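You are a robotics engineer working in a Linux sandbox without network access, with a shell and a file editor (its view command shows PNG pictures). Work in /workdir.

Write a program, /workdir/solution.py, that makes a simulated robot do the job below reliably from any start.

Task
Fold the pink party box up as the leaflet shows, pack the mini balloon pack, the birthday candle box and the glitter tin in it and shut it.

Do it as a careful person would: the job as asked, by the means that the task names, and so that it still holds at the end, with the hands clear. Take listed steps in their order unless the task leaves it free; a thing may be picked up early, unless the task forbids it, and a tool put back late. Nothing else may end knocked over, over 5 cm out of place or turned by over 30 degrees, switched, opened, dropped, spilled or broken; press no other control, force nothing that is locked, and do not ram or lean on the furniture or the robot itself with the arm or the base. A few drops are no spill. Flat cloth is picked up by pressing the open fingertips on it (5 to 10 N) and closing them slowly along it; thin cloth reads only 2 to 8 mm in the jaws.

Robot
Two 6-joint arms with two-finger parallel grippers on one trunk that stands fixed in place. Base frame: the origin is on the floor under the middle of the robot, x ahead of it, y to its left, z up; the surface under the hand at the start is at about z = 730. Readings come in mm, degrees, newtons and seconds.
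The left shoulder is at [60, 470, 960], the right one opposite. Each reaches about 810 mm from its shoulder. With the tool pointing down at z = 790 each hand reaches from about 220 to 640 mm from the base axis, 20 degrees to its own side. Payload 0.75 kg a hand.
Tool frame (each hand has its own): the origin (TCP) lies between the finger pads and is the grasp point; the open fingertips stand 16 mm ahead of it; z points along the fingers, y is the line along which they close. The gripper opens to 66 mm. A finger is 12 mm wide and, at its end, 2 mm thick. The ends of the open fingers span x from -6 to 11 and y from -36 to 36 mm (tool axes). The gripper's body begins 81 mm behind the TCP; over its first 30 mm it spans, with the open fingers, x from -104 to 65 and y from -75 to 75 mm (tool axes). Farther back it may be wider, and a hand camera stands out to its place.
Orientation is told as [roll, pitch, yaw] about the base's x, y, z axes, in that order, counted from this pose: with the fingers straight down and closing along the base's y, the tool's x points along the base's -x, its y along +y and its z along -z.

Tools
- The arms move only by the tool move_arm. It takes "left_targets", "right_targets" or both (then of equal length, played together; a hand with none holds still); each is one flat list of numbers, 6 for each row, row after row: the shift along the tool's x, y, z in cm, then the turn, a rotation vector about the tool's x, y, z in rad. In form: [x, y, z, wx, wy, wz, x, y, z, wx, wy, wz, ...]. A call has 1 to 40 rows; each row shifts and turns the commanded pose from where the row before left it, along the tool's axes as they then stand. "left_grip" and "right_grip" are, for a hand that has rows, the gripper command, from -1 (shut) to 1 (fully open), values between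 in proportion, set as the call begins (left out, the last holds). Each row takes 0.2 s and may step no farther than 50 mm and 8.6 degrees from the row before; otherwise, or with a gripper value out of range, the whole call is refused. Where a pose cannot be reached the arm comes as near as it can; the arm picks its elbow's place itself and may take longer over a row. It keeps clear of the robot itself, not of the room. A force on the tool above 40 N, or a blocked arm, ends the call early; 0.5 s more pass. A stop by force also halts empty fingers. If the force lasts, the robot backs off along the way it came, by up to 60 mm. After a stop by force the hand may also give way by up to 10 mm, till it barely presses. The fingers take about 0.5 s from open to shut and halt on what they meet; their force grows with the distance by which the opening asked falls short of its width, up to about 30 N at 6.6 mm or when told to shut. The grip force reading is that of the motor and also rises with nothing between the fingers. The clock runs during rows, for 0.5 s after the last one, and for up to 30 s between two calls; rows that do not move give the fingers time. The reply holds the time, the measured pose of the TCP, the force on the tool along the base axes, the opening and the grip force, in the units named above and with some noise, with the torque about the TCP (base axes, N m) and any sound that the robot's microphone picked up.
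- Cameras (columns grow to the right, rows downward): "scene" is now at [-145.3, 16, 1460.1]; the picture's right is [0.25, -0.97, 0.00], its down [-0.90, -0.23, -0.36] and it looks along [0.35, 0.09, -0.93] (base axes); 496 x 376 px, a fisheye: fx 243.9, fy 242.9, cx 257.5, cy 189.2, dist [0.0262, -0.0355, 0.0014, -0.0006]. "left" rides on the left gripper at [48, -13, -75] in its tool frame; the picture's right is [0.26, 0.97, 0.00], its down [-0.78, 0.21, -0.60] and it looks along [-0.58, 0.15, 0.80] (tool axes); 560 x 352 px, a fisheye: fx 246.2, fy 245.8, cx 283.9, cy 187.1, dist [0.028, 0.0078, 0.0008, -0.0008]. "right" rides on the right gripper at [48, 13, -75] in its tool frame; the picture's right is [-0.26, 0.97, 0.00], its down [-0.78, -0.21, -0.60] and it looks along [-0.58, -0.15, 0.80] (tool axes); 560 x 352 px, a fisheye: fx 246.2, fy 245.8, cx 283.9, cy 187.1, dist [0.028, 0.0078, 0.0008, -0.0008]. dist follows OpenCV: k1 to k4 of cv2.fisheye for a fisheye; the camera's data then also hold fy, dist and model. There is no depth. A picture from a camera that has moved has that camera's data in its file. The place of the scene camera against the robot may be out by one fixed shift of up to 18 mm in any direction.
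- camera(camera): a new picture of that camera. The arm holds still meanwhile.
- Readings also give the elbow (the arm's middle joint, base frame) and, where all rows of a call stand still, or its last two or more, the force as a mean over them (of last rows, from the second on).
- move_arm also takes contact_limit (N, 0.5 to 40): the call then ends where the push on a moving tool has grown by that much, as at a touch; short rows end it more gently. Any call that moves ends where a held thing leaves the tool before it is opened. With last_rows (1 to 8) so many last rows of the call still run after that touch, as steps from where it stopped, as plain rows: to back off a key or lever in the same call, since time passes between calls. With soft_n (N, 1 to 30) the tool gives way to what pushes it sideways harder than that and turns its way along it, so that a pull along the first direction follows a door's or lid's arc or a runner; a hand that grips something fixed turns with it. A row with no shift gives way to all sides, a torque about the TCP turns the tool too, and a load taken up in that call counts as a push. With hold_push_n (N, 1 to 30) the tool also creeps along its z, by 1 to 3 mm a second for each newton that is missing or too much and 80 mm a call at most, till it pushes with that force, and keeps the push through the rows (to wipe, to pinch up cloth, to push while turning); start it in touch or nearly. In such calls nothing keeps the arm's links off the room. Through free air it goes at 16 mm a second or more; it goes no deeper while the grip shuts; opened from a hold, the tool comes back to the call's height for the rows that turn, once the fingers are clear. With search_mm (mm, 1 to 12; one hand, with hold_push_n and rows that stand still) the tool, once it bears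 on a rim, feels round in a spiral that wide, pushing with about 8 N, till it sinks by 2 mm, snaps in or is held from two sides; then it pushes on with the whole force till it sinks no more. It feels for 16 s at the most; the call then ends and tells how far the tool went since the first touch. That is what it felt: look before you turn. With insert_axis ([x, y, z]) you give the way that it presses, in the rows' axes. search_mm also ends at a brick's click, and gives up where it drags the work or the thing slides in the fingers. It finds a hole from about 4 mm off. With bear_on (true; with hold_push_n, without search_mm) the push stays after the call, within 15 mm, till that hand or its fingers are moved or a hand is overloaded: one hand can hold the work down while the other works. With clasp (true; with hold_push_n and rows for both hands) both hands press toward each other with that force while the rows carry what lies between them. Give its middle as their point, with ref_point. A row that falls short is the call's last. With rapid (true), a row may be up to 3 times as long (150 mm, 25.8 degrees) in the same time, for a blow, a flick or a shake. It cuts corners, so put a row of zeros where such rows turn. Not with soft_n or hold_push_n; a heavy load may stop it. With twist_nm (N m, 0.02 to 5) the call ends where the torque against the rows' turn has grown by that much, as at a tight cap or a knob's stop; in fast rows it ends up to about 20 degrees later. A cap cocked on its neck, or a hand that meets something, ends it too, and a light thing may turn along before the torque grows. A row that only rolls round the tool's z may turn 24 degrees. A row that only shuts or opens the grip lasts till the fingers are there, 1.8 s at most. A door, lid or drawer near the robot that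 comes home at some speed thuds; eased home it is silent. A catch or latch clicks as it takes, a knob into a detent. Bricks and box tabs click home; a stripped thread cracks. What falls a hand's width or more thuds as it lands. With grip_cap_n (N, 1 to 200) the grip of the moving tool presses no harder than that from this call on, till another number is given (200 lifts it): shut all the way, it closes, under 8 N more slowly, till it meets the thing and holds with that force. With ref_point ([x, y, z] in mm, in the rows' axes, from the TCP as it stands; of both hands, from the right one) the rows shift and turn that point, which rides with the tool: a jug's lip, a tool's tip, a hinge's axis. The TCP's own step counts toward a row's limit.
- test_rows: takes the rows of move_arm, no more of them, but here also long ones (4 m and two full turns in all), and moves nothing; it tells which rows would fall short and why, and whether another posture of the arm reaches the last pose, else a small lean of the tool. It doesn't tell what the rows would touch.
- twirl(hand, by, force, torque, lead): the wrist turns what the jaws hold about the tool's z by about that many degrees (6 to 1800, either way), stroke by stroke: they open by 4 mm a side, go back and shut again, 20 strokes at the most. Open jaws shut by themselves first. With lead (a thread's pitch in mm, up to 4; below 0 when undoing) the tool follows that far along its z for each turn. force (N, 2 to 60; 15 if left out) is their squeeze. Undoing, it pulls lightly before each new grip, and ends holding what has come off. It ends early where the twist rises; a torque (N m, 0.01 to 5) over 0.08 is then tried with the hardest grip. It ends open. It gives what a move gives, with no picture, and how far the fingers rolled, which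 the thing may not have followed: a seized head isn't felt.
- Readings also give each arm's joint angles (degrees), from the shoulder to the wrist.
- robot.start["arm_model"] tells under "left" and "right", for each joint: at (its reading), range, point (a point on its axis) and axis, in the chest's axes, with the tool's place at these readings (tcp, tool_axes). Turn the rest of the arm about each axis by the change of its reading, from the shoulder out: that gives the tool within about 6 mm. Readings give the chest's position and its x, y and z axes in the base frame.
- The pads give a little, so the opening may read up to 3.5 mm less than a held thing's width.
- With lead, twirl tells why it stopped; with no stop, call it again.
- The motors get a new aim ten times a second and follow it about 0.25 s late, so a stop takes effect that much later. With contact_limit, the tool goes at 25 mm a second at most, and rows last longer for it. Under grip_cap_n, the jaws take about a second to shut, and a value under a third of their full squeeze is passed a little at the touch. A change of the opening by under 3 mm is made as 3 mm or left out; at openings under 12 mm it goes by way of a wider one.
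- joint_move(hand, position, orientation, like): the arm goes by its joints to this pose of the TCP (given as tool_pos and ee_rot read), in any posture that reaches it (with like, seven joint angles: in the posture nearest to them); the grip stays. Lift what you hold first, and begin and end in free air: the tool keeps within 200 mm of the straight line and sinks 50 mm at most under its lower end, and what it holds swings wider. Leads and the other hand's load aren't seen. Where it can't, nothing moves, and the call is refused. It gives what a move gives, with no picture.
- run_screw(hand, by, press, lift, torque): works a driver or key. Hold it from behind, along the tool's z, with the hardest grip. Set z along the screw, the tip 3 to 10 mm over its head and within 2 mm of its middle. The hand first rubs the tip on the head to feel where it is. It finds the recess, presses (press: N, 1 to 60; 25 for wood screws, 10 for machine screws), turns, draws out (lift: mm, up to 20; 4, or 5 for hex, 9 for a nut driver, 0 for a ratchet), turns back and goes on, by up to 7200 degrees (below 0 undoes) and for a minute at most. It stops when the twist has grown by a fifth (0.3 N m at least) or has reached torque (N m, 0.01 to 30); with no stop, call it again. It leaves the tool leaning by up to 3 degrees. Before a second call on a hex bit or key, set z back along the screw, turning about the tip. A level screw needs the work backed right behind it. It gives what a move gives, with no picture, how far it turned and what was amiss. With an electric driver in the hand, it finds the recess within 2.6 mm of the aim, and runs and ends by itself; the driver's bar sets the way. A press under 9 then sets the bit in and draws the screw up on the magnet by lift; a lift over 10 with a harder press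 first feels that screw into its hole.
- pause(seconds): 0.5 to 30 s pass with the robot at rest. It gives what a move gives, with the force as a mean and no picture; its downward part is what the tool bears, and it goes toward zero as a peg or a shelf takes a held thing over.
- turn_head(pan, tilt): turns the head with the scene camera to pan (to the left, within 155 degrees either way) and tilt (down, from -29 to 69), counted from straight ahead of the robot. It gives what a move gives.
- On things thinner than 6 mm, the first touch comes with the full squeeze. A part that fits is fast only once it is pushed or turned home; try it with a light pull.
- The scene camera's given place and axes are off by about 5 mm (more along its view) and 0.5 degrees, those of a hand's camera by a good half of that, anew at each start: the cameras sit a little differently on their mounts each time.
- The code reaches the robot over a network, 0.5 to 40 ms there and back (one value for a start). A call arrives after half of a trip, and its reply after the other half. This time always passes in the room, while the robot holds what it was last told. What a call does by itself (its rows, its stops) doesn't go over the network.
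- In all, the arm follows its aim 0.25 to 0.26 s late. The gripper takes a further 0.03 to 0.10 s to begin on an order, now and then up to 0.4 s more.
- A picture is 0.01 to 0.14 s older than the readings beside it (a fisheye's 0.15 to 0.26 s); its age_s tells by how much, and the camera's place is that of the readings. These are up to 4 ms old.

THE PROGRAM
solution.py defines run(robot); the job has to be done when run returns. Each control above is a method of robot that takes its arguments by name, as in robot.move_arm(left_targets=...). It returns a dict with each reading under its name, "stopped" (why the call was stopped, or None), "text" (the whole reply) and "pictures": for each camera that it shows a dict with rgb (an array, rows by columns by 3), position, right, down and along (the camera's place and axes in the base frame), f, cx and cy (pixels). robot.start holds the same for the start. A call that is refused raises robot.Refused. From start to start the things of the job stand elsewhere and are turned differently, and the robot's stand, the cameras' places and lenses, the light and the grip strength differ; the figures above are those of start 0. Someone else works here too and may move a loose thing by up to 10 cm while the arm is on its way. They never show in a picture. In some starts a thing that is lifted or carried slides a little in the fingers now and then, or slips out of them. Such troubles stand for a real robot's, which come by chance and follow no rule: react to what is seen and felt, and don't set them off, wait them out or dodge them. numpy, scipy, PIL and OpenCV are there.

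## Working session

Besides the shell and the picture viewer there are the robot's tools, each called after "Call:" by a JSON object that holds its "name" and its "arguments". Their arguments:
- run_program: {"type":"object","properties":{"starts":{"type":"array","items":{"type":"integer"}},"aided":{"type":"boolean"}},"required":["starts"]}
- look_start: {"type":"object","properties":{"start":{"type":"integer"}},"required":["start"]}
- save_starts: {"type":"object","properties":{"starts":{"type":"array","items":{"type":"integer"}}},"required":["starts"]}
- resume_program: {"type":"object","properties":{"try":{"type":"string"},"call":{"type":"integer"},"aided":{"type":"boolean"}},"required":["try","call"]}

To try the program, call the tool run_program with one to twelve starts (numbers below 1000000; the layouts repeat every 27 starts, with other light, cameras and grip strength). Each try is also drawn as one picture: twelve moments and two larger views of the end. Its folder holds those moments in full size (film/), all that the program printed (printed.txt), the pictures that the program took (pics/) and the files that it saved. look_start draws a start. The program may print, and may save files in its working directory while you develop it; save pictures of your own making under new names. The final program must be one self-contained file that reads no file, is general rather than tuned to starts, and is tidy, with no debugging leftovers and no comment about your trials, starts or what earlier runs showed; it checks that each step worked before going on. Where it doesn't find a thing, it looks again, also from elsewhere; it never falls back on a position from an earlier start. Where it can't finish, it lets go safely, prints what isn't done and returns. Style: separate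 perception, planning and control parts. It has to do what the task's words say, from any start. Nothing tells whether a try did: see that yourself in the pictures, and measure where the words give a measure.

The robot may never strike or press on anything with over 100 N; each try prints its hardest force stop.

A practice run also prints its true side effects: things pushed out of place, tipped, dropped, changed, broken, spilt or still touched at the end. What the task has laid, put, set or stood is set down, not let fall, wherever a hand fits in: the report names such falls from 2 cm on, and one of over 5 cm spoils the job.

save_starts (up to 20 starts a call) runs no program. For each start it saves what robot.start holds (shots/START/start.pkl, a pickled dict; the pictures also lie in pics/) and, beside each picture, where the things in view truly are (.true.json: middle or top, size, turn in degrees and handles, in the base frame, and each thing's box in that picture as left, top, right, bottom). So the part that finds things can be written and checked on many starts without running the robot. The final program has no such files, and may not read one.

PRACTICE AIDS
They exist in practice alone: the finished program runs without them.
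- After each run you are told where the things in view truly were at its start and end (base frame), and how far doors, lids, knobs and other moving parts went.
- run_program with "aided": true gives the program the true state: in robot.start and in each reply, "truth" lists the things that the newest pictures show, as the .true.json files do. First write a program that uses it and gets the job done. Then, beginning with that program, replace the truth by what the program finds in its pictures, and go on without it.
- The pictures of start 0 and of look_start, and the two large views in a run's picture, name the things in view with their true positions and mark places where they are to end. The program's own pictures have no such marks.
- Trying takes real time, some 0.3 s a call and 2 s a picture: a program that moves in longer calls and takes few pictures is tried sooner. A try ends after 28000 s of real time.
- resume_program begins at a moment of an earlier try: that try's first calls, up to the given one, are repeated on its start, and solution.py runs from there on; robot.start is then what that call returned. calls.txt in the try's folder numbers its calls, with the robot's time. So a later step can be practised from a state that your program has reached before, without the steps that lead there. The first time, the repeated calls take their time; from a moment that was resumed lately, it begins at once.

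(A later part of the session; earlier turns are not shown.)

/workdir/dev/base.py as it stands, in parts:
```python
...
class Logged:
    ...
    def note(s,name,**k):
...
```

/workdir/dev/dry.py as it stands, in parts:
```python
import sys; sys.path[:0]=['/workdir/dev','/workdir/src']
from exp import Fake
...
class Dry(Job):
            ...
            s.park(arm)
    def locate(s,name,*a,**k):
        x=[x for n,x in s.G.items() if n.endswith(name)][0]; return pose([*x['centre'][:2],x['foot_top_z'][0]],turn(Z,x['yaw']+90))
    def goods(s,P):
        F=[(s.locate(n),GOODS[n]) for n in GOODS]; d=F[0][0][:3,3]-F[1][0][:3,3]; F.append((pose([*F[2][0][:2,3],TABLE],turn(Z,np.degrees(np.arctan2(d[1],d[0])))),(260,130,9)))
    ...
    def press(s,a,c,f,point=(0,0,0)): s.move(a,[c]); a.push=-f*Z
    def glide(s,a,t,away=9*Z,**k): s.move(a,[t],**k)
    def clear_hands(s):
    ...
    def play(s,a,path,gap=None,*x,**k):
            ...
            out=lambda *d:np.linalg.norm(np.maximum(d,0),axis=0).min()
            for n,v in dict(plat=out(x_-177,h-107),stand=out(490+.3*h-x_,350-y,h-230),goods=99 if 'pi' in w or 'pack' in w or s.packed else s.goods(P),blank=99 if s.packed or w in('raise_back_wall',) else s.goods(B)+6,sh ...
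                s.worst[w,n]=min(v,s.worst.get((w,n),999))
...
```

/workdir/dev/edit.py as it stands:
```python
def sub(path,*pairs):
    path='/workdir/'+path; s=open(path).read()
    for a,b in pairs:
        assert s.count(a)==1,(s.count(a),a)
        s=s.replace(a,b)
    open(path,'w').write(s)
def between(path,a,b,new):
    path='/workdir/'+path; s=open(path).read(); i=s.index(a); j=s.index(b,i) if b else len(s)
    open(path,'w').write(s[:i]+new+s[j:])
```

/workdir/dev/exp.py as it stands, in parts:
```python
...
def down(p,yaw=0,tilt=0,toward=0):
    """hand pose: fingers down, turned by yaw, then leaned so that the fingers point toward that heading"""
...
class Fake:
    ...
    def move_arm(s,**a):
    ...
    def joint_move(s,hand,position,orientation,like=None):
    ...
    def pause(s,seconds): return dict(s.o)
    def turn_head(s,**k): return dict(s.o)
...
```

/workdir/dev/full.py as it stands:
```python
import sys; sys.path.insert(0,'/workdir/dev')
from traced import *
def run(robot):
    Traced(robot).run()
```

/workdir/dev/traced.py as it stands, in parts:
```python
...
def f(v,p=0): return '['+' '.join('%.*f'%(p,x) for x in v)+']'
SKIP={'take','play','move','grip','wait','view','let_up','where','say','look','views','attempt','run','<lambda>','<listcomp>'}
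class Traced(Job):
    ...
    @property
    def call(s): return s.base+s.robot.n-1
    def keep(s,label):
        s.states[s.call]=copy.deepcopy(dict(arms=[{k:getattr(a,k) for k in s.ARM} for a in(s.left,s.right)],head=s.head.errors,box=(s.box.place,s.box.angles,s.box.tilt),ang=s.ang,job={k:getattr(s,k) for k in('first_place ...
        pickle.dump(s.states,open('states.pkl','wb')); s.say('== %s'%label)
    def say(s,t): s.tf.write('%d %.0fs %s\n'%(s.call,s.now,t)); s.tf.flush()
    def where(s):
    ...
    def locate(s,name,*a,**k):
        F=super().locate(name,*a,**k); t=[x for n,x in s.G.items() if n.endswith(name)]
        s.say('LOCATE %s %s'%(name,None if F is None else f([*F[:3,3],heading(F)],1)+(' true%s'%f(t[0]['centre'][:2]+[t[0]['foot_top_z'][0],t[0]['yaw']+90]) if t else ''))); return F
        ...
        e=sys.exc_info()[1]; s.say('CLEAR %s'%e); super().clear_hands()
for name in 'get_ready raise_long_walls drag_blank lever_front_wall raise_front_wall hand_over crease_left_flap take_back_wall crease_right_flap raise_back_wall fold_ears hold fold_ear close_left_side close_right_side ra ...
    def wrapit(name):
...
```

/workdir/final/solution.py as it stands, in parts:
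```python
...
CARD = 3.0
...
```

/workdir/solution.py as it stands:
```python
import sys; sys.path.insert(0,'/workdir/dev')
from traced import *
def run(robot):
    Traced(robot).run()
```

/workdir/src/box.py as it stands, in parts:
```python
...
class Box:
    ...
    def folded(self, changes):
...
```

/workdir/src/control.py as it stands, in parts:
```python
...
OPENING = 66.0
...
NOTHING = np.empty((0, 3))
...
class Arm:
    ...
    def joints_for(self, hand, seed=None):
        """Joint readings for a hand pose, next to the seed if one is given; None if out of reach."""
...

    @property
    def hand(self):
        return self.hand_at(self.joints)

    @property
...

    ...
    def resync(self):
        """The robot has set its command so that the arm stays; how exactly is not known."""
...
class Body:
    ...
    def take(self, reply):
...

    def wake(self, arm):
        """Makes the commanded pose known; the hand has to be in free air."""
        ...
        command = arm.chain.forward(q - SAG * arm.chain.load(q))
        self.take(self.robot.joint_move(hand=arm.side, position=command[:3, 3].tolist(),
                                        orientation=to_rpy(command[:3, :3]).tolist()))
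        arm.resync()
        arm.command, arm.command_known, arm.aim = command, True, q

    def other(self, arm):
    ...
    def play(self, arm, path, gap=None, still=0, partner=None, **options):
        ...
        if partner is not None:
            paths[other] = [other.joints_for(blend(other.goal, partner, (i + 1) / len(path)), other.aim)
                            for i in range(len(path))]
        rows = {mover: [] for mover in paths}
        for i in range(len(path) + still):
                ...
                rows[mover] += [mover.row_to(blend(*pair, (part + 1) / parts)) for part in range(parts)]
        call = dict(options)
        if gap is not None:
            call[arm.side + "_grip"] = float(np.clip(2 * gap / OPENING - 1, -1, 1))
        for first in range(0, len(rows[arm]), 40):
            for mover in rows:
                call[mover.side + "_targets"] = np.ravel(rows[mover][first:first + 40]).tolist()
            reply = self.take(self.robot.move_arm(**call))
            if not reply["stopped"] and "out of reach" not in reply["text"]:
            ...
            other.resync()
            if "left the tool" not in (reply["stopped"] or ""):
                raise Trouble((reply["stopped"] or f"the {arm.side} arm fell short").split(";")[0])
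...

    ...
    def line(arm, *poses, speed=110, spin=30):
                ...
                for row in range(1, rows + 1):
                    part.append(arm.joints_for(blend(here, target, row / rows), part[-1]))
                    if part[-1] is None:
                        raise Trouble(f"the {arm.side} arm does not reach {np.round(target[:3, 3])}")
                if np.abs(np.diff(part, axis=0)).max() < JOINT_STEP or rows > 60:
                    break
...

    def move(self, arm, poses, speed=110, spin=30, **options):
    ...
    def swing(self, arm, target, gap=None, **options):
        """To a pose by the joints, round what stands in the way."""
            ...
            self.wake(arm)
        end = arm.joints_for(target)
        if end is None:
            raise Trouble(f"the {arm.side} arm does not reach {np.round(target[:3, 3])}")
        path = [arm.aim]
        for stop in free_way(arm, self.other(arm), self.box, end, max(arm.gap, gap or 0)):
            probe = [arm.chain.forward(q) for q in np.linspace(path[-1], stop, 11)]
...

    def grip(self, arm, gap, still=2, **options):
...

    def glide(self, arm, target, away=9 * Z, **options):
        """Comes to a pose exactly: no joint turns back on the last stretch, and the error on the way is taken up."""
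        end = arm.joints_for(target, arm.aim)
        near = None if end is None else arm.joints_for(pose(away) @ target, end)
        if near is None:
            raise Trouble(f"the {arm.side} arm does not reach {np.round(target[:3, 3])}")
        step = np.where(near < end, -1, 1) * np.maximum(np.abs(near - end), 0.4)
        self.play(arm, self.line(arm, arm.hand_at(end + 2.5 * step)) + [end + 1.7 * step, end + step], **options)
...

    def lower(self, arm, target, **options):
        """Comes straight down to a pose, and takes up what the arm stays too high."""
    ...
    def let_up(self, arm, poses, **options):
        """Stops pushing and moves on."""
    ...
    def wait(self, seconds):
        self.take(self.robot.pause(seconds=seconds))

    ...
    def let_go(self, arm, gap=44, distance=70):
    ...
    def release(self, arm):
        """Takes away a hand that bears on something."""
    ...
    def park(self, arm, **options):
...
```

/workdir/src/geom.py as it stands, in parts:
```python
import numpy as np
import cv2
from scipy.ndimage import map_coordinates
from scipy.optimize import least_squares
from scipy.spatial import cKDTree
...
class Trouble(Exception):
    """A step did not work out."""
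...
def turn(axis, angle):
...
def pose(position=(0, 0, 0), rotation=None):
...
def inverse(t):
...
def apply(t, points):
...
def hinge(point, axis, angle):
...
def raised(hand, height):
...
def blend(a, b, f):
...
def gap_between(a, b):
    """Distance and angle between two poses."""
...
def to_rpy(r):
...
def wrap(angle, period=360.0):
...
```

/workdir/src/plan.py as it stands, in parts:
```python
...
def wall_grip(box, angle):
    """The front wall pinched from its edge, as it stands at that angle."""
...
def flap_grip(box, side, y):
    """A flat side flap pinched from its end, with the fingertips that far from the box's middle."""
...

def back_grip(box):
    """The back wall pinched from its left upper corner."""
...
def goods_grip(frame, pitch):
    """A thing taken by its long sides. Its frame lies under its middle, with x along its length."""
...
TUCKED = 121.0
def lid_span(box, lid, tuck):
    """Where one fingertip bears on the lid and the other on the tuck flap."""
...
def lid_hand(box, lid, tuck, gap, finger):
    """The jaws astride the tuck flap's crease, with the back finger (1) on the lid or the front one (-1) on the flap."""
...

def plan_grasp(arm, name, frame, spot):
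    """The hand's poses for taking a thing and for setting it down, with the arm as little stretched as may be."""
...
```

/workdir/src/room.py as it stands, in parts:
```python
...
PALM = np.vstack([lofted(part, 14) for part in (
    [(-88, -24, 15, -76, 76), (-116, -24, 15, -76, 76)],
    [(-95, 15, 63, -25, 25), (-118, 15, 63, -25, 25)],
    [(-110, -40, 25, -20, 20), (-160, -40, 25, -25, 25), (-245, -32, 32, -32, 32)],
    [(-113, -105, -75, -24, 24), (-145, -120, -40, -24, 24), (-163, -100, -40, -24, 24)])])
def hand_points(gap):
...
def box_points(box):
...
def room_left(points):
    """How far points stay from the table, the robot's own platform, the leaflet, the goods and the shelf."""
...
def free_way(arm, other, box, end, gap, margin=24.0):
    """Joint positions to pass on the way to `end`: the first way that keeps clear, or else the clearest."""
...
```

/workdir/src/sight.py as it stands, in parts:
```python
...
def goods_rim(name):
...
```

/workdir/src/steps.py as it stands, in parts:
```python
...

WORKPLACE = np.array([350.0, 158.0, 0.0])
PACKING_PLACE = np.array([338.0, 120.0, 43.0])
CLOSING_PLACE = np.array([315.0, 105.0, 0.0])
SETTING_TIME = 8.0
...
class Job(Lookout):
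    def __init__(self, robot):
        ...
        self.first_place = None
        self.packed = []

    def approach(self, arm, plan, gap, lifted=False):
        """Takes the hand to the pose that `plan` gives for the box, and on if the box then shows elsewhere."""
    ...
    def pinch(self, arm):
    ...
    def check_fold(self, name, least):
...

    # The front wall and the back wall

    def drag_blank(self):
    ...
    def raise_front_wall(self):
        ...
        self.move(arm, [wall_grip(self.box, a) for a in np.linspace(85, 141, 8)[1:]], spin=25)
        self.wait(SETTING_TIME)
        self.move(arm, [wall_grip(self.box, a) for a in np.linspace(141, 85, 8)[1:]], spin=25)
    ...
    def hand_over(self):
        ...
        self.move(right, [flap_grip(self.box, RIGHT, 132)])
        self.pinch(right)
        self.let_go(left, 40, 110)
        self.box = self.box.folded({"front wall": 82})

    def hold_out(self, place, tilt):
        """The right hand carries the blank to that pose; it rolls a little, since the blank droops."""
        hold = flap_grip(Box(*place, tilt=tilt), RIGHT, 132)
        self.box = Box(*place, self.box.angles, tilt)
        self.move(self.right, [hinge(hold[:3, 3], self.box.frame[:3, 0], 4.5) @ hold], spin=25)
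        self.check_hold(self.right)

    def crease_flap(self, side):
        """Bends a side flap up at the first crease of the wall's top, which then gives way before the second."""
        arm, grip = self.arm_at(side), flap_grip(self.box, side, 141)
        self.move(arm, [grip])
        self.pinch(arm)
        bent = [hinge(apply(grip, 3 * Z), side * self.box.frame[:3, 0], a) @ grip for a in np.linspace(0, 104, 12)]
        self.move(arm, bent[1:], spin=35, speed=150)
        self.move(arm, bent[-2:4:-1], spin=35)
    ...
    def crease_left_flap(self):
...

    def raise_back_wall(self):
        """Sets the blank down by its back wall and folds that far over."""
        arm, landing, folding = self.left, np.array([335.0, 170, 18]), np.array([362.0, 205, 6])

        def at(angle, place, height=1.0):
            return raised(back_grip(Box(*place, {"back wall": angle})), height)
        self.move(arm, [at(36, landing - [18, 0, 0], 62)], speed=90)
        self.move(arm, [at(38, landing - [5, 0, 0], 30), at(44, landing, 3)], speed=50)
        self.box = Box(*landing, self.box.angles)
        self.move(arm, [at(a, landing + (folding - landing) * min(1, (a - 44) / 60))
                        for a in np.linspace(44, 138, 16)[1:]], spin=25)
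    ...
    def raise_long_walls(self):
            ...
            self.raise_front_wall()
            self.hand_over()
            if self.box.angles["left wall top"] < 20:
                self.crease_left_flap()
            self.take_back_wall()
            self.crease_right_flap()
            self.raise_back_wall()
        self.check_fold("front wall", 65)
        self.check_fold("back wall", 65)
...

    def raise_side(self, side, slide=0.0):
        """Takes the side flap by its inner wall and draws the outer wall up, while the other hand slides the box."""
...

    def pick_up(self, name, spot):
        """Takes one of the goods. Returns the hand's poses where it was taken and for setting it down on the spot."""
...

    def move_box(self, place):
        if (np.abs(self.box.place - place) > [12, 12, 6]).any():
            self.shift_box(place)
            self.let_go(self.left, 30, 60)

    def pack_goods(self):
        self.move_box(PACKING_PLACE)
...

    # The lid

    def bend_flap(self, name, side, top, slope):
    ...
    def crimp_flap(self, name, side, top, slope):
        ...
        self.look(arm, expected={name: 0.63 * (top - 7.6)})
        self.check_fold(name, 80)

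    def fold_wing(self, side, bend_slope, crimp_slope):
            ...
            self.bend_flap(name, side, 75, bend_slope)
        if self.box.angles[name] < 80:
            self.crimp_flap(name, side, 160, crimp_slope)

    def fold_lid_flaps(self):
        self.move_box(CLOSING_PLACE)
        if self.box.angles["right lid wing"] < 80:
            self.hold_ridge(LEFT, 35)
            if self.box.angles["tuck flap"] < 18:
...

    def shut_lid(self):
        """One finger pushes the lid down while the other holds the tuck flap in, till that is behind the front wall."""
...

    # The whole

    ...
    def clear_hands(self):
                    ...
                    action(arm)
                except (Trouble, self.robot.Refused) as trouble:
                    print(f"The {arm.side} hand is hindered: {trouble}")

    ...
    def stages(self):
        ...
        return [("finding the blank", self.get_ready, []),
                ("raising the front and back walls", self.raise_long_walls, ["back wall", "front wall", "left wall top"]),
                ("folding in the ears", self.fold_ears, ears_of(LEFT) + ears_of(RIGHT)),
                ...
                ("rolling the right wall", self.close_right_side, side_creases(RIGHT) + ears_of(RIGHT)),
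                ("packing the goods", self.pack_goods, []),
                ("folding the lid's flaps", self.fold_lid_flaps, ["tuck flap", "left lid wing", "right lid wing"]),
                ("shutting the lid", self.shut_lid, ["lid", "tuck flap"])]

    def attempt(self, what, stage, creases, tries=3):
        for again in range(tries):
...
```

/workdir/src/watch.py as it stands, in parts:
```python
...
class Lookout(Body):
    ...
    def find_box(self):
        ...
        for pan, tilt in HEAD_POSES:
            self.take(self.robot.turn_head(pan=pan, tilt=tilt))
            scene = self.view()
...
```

```bash
cd /workdir
cp -r src old/src_087 && cat > /tmp/e.py <<'E'
import sys; sys.path.insert(0,'/workdir/dev')
from edit import *
sub('src/geom.py',("import numpy as np\nimport cv2\nfrom scipy.ndimage import map_coordinates\n","from contextlib import contextmanager\nfrom functools import partial\n\nimport cv2\nimport numpy as np\n"))
sub('src/control.py',
("""    def wake(self, arm):""",'''    def call(self, control, **arguments):
        """Runs one of the robot's controls and takes in its readings."""
        try:
            return self.take(control(**arguments))
        except self.robot.Refused as refusal:
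            self.left.resync()
            self.right.resync()
            raise Trouble(str(refusal)) from None

    def wake(self, arm):'''),
("""        self.take(self.robot.joint_move(hand=arm.side, position=command[:3, 3].tolist(),
                                        orientation=to_rpy(command[:3, :3]).tolist()))
""","""        self.call(self.robot.joint_move, hand=arm.side, position=command[:3, 3].tolist(),
                  orientation=to_rpy(command[:3, :3]).tolist())
"""),
("""            paths[other] = [other.joints_for(blend(other.goal, partner, (i + 1) / len(path)), other.aim)
                            for i in range(len(path))]
""","""            paths[other] = [other.reach(blend(other.goal, partner, (i + 1) / len(path)), other.aim) for i in range(len(path))]
"""),
("""        call = dict(options)
        if gap is not None:
            call[arm.side""","""        order = dict(options)
        if gap is not None:
            order[arm.side"""),
("""                call[mover.side + "_targets"]""","""                order[mover.side + "_targets"]"""),
("reply = self.take(self.robot.move_arm(**call))","reply = self.call(self.robot.move_arm, **order)"),
("""            if "left the tool" not in (reply["stopped"] or ""):""","""            if len(arm.carried) or "left the tool" not in (reply["stopped"] or ""):"""),
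("""    @property
    def hand(self):""",'''    def reach(self, hand, seed=None):
        """Joint readings for a hand pose that the arm has to reach."""
        q = self.joints_for(hand, seed)
        if q is None:
            raise Trouble(f"the {self.side} arm does not reach {np.round(hand[:3, 3])}")
        return q

    @property
    def hand(self):'''),
("""                    part.append(arm.joints_for(blend(here, target, row / rows), part[-1]))
                    if part[-1] is None:
                        raise Trouble(f"the {arm.side} arm does not reach {np.round(target[:3, 3])}")
""","""                    part.append(arm.reach(blend(here, target, row / rows), part[-1]))
"""),
("""        end = arm.joints_for(target)
        if end is None:
            raise Trouble(f"the {arm.side} arm does not reach {np.round(target[:3, 3])}")
        path = [arm.aim]
        for stop in free_way(arm, self.other(arm), self.box, end, max(arm.gap, gap or 0)):""",
"""        path = [arm.aim]
        for stop in free_way(arm, self.other(arm), self.box, arm.reach(target), max(arm.gap, gap or 0)):"""),
("""    def glide(self, arm, target, away=9 * Z, **options):
        \"\"\"Comes to a pose exactly: no joint turns back on the last stretch, and the error on the way is taken up.\"\"\"
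        end = arm.joints_for(target, arm.aim)
        near = None if end is None else arm.joints_for(pose(away) @ target, end)
        if near is None:
            raise Trouble(f"the {arm.side} arm does not reach {np.round(target[:3, 3])}")
""","""    def glide(self, arm, target, **options):
        \"\"\"Comes down to a pose exactly: no joint turns back on the last stretch, and the error on the way is taken up.\"\"\"
        end = arm.reach(target, arm.aim)
        near = arm.reach(raised(target, 9), end)
"""),
("self.take(self.robot.pause(seconds=seconds))","self.call(self.robot.pause, seconds=seconds)"),
)
sub('src/watch.py',("self.take(self.robot.turn_head(pan=pan, tilt=tilt))","self.call(self.robot.turn_head, pan=pan, tilt=tilt)"))
between('src/plan.py','def plan_grasp',None,'''def plan_grasp(arm, name, frame, box, spot):
    """The hand's poses for taking a thing and, in the box's frame, for setting it down on the spot.

    The hand is to keep clear of the box, and the arm is to be as little stretched as may be."""
    card, skin, choices = cKDTree(box_points(box)), hand_points(GOODS[name][1] + 9), []

    def strain(hand, q):
        points = apply(hand, skin)
        room = min(room_left(points[-len(PALM):]), card.query(points)[0].min() + 4)
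        return 3 * max(0, 10 - room) + max(0, 50 - q[2]) + max(0, 42 - q[2])
    for pitch in (18, 22, 26, 30, 34):
        place = goods_grip(pose(spot), pitch)
        end = arm.joints_for(box.frame @ place)
        if end is None:
            continue
        placing = pitch + strain(box.frame @ place, end)
        for spin in np.arange(0, 360, 20) if name == "glitter tin" else (0, 180, -8, 8, 172, 188):
            pick = goods_grip(frame @ pose(rotation=turn(Z, spin)), pitch)
            q = arm.joints_for(pick)
            if q is not None and arm.joints_for(raised(pick, 80), q) is not None:
                crooked = 0 if name == "glitter tin" else abs(wrap(spin, 180))
                rolling = abs(q[5] - end[5]) + 2 * abs(q[5] - arm.aim[5])
                choices.append((placing + strain(pick, q) + crooked + rolling / 60, pick, place))
    if not choices:
        raise Trouble(f"the {name} is out of reach")
    return min(choices, key=lambda choice: choice[0])[1:]
''')
sub('src/plan.py',('''def back_grip(box):''','''def flap_lowered(place, height, roll, bend):
    """The right hand holds the blank by its flap; the blank's left end is rolled down, and the flap bent up."""
    tilt = pose(height * Z) @ hinge([0, -83.3, 0], X, -roll)
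    return flap_grip(Box(*place, {"right outer wall": bend}, tilt), RIGHT, 132)


def back_grip(box):'''))
sub('src/steps.py',
("PACKING_PLACE = np.array([338.0, 120.0, 43.0])","PACKING_PLACE = np.array([335.0, 112.0, 44.0])"),
("        self.packed = []\n","        self.spot = np.array([5.0, 0.0, CARD])\n"),
('''    # The front wall and the back wall
''','''    @contextmanager
    def carrying(self, arm, set_down):
        """If a step goes wrong while the hand still has its load, that is set down before the trouble is passed on."""
        try:
            yield
        except Trouble:
            if arm.gap > 0.5:
                self.back_out(self.other(arm))
                self.park(self.other(arm))
                set_down()
            raise
        finally:
            arm.carried = NOTHING

    # The front wall and the back wall
'''),
('''        self.pinch(right)
        self.let_go(left, 40, 110)
        self.box = self.box.folded({"front wall": 82})
''','''        self.pinch(right)

    def lower_by_front_wall(self):
        self.box = Box(345, 175, 0, self.box.angles)
        self.move(self.left, [wall_grip(self.box, 85)], speed=60, spin=20)

    def lower_by_flap(self):
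        place = (345, 180, 0)
        self.move(self.right, [flap_lowered(place, *stage) for stage in ((150, 0, 0), (100, 19, 0), (40, 8, 17))], speed=70)
        self.box = Box(*place, self.box.angles)

    def lower_by_back_wall(self):
        stages = ((36, LANDING - [18, 0, 0], 62), (38, LANDING - [5, 0, 0], 30), (44, LANDING, 3))
        above, *down = (raised(back_grip(Box(*place, {"back wall": angle})), height) for angle, place, height in stages)
        self.move(self.left, [above], speed=90)
        self.move(self.left, down, speed=50)
        self.box = Box(*LANDING, self.box.angles)
'''),
("WORKPLACE = np.array([350.0, 158.0, 0.0])\n","LANDING = np.array([335.0, 170.0, 18.0])\nWORKPLACE = np.array([350.0, 158.0, 0.0])\n"),
)
between('src/steps.py','    def raise_back_wall','        self.wait(SETTING_TIME)','''    def raise_back_wall(self):
        """Sets the blank down by its back wall and folds that far over."""
        arm, folding = self.left, np.array([362.0, 205, 6])

        def at(angle, place):
            return raised(back_grip(Box(*place, {"back wall": angle})), 1)
        self.lower_by_back_wall()
        self.move(arm, [at(a, LANDING + (folding - LANDING) * min(1, (a - 44) / 60))
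                        for a in np.linspace(44, 138, 16)[1:]], spin=25)
''')
sub('src/steps.py',('''            self.hand_over()
            if self.box.angles["left wall top"] < 20:
                self.crease_left_flap()
            self.take_back_wall()
            self.crease_right_flap()
            self.raise_back_wall()
''','''            with self.carrying(self.left, self.lower_by_front_wall):
                self.hand_over()
            with self.carrying(self.right, self.lower_by_flap):
                self.let_go(self.left, 40, 110)
                self.box = self.box.folded({"front wall": 82})
                if self.box.angles["left wall top"] < 20:
                    self.crease_left_flap()
                self.take_back_wall()
            with self.carrying(self.left, self.lower_by_back_wall):
                self.crease_right_flap()
            self.raise_back_wall()
'''))
between('src/steps.py','    def pick_up','    # The lid\n','''    def pick_up(self, name, frame):
        """Shuts the jaws on one of the goods. Returns that pose of the hand, and the one in the box for setting it down."""
        arm, (_, width, height) = self.right, GOODS[name]
        for _ in range(5):
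            hover = raised(plan_grasp(arm, name, frame, self.box, self.spot)[0], 70)
            self.swing(arm, hover, gap=OPENING)
            seen = self.locate(name, [self.view(arm)], apply(frame, height * Z), 120)
            frame = self.find(name) if seen is None else seen
            pick, place = plan_grasp(arm, name, frame, self.box, self.spot)
            if seen is not None and (np.array(gap_between(raised(pick, 70), hover)) < [12, 25]).all():
                break
        else:
            raise Trouble(f"the {name} does not stay in its place")
        self.glide(arm, raised(pick, 20), gap=min(OPENING, width + 22))
        self.lower(arm, pick, speed=40)
        self.grip(arm, 0, still=5, grip_cap_n=14)
        self.check_carried(name)
        arm.carried = apply(inverse(pick) @ frame, goods_rim(name))
        return pick, place

    def check_carried(self, name):
        if abs(self.right.gap - GOODS[name][1]) > 8:
            raise Trouble(f"the {name} is not in the hand")

    def lay(self, hand, height):
        """Comes down from that height to a pose, opens the jaws a little and leaves upwards."""
        arm = self.right
        self.glide(arm, raised(hand, height))
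        self.lower(arm, raised(hand, 0.5), speed=50)
        arm.carried = NOTHING
        self.grip(arm, arm.gap + 10, still=2, grip_cap_n=200)
        self.move(arm, [raised(hand, height + 25), raised(hand, height + 60)])

    def put_back(self, pick):
        arm = self.right
        self.move(arm, [raised(arm.hand, max(0, TABLE + 95 - arm.hand[2, 3]))])
        self.swing(arm, raised(pick, 70))
        self.lay(pick, 20)

    def lies_in_box(self, name):
        """Looks into the box for one of the goods. If it is there, the next one is to go on top of it or beside it."""
        arm, height, (x, _, level) = self.right, GOODS[name][2], self.spot
        self.swing(arm, self.box.frame @ goods_grip(pose([x, 0, 120]), 26), gap=OPENING)
        frame = self.locate(name, [self.view(arm)], apply(self.box.frame, self.spot + height * Z), 70, (TABLE + level,))
        if frame is None:
            return False
        along, across, _ = apply(inverse(self.box.frame), frame[:3, 3])
        if abs(along) > 45 or abs(across) > 70:
            return False
        stacked = abs(across - self.spot[1]) < 30
        self.spot = np.array([x, np.clip(across, -22, 22), level + height] if stacked else [x, -15 * np.sign(across), level])
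        return True

    def pack(self, name):
        arm, level = self.right, self.spot[2]
        self.move_box(PACKING_PLACE)
        self.park(self.left)
        frame = self.find(name)
        if np.linalg.norm(frame[:2, 3] - self.box.place[:2]) < 110 and self.lies_in_box(name):
            return
        pick, place = self.pick_up(name, frame)
        with self.carrying(arm, partial(self.put_back, pick)):
            self.move(arm, [raised(pick, 80)])
            self.approach(arm, lambda box: raised(box.frame @ place, 90 - level), None)
            self.check_carried(name)
            self.lay(self.box.frame @ place, 60 - level)
        if not self.lies_in_box(name):
            raise Trouble(f"the {name} is not in the box")

''')
sub('src/steps.py',
('''    def raise_side(self, side, slide=0.0):''','''    def move_box(self, place):
        if (np.abs(self.box.place - place) > [12, 12, 6]).any():
            self.shift_box(place)
            self.let_go(self.left, 30, 60)

    def raise_side(self, side, slide=0.0):'''),
('''        self.check_fold(name, 80)
''','''        self.check_fold(name, 70)
'''),
('''        if self.box.angles[name] < 80:
            self.crimp''','''        if self.box.angles[name] < 70:
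            self.crimp'''),
('''    def fold_lid_flaps(self):
        self.move_box(CLOSING_PLACE)
        if self.box.angles["right lid wing"] < 80:''','''    def fold_lid_flaps(self):
        self.park(self.right)
        self.move_box(CLOSING_PLACE)
        if self.box.angles["right lid wing"] < 70:'''),
('''                ("packing the goods", self.pack_goods, []),
''','''                *((f"packing the {name}", partial(self.pack, name), []) for name in GOODS),
'''),
("tries=3):","tries=4):"),
("            except (Trouble, self.robot.Refused) as trouble:\n                print(f\"Trouble in","            except Trouble as trouble:\n                print(f\"Trouble in"),
("                except (Trouble, self.robot.Refused) as trouble:","                except Trouble as trouble:"),
('["back wall", "front wall", "left wall top"]','["back wall", "front wall", "left wall top", "right outer wall"]'),
)
between('src/steps.py','    def shut_lid','    # The whole','''    def tuck_lid(self):
        """One finger pushes the lid down while the other holds the tuck flap in, till that is behind the front wall."""
        arm, span = self.left, np.linalg.norm(np.subtract(*lid_span(self.box, 0, TUCKED)))
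        if not self.right.push.any():
            self.move_box(CLOSING_PLACE)
            self.hold_ridge(RIGHT, 35)

        def start(box):
            return lid_hand(box, box.angles["lid"], box.angles["tuck flap"] - 10, span, -1)
        self.approach(arm, lambda box: raised(start(box), 50), span)
        box, first = self.box, self.box.angles["lid"]
        self.move(arm, [start(box)], speed=60)
        states = [*np.linspace((first, box.angles["tuck flap"] - 10), (6, 80), 5)[1:], (10, 95), (16, 109)]
        states += [(lid, TUCKED) for lid in (24, 34, 44, 50, 57, 63, 70)]
        self.move(arm, [lid_hand(box, max(first, lid), tuck, span, -1) for lid, tuck in states], speed=50)
        self.move(arm, [lid_hand(box, 74, TUCKED, 50, 1)], gap=50)
        self.move(arm, [lid_hand(box, 77, TUCKED, OPENING, 1)], gap=OPENING)

    def shut_lid(self):
        arm = self.left
        if self.box.angles["lid"] < 70:
            self.tuck_lid()
        else:
            self.approach(arm, lambda box: raised(lid_hand(box, 77, TUCKED, OPENING, 1), 40), OPENING)
        self.move(arm, [lid_hand(self.box, a, TUCKED, OPENING, 1) for a in (83, 90)], speed=30)
        arm.push = -8 * Z
        self.grip(arm, OPENING)
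        self.wait(SETTING_TIME)
        self.let_up(arm, [raised(arm.goal, 15), raised(arm.goal, 80)], speed=40)
        if self.right.push.any():
            self.release(self.right)
        self.box = self.box.folded({"tuck flap": 89})
        self.look(self.left, self.right, expected={"lid": 90})
        self.check_fold("lid", 83)

''')
sub('dev/traced.py',("('first_place','packed')","('first_place','spot')"),(" pack_goods pack "," pack "),("SKIP={'take',","SKIP={'take','call',"),
 ("    def call(s): return","    def ncall(s): return"),("s.states[s.call]","s.states[s.ncall]"),("(s.call,s.now,t)","(s.ncall,s.now,t)"))
sub('dev/dry.py',("'pack' in w or s.packed else","'pack' in w or w=='lay' or s.spot[2]>5 else"),("99 if s.packed or w in('raise_back_wall',)","99 if s.spot[2]>5 or w in('raise_back_wall','lower_by_back_wall')"),
 ("    def glide(s,a,t,away=9*Z,**k)","    def glide(s,a,t,**k)"),("    def locate(s,name,*a,**k):\n","    def locate(s,name,*a,**k):\n        if len(a)>3: return s.box.frame@pose(s.spot)\n"))
E
python3 /tmp/e.py && grep -n "map_coordinates" src/*.py; timeout 500 python3 dev/dry2.py 0 19 4 14 2>&1 | tail -30
```

```text
   close_right_side right n1 lo[ 6.  70.  54.5] ends[ 9.3 70.  84.5] 0.1s
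0 [308. 209.  -8.] raise_side/blank 6 13s
   close_right_side right n1 lo[ 6.  70.  54.4] ends[ 9.3 70.  84.5] 0.1s
19 [303. 259.   9.] raise_front_wall/blank 11 hand_over/blank 11 hold/blank 8 fold_ear/blank 8 fold_ears/blank 8 raise_side/goods 6 raise_side/blank 6 close_left_side/blank 8 draw_ears/blank 8 roll_side/blank 8 lock_tab/goods 11 lock_tab/blank 8 close_right_side/blank 8 hold_ridge/blank 8 13s
   close_right_side right n1 lo[ 6.  70.  54.4] ends[ 9.3 70.  84.6] 0.1s
4 [366. 293. -17.] lever_front_wall/plat 4 roll_back/plat 9 13s
   close_right_side right n1 lo[ 6.  70.  54.4] ends[ 9.3 70.  84.6] 0.1s
14 [437. 256.  15.] raise_side/blank 6 13s
```

```bash
cd /workdir && cat > /tmp/e.py <<'E'
import sys; sys.path.insert(0,'/workdir/dev')
from edit import *
sub('src/steps.py',("stacked = abs(across - self.spot[1]) < 30","stacked = level == CARD or abs(across - self.spot[1]) < 28"),("np.clip(across, -22, 22)","np.clip(across, -30, 30)"))
sub('dev/traced.py',("t=[x for n,x in s.G.items() if n.endswith(name)]","t=[x for n,x in s.G.items() if n.endswith(name)]; s.robot.note('locate',good=name,frame=F)"))
E
python3 /tmp/e.py; cat dev/base.py | sed -n 1,40p; cp dev/full.py solution.py
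```

```text
import numpy as np, pickle
from scipy.spatial.transform import Rotation as Ro
R0=np.diag([-1.,1,-1])
def rot(rpy): return Ro.from_euler('xyz',rpy,degrees=True).as_matrix()@R0
def rpy(R): return Ro.from_matrix(R@R0).as_euler('xyz',degrees=True)
def Rx(a): return Ro.from_euler('x',a,degrees=True).as_matrix()
def Ry(a): return Ro.from_euler('y',a,degrees=True).as_matrix()
def Rz(a): return Ro.from_euler('z',a,degrees=True).as_matrix()
class Logged:
    """Wraps the robot, keeps every call and reply in log.pkl"""
    def __init__(s,robot):
        s._r=robot; s.start=robot.start; s.Refused=robot.Refused; s.f=open('log.pkl','wb'); s.tag=''; s.n=0
        s._put('start',{},robot.start)
    def _put(s,name,k,o):
        o=dict(o); s.last=o
        pickle.dump((s.n,s.tag,name,k,o),s.f); s.f.flush(); s.n+=1
    def note(s,name,**k):
        pickle.dump((s.n-1,s.tag,'note:'+name,k,{}),s.f); s.f.flush()
    def __getattr__(s,name):
        def call(**k):
            o=getattr(s._r,name)(**k); s._put(name,k,o); return o
        return call
def readlog(path):
    out=[]
    with open(path+'/log.pkl','rb') as f:
        while True:
            try: out.append(pickle.load(f))
            except EOFError: return out
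class Arm:
    def __init__(s,robot,side):
        s.r=robot;s.side=side
        s.p=np.array(robot.start[side+'_tool_pos'],float); s.R=rot(robot.start[side+'_ee_rot'])
    def go(s,p,R=None,step=30,still=0,**k):
        p=np.array(p,float); R=s.R if R is None else R
        rv=Ro.from_matrix(s.R.T@R).as_rotvec()
        n=int(max(1,np.ceil(np.linalg.norm(p-s.p)/step),np.ceil(np.linalg.norm(rv)/0.14)))
        rows=[];Rc=s.R.copy()
        for i in range(n):
            rows+=list(Rc.T@(p-s.p)/n/10)+list(rv/n)
            Rc=Rc@Ro.from_rotvec(rv/n).as_matrix()
```

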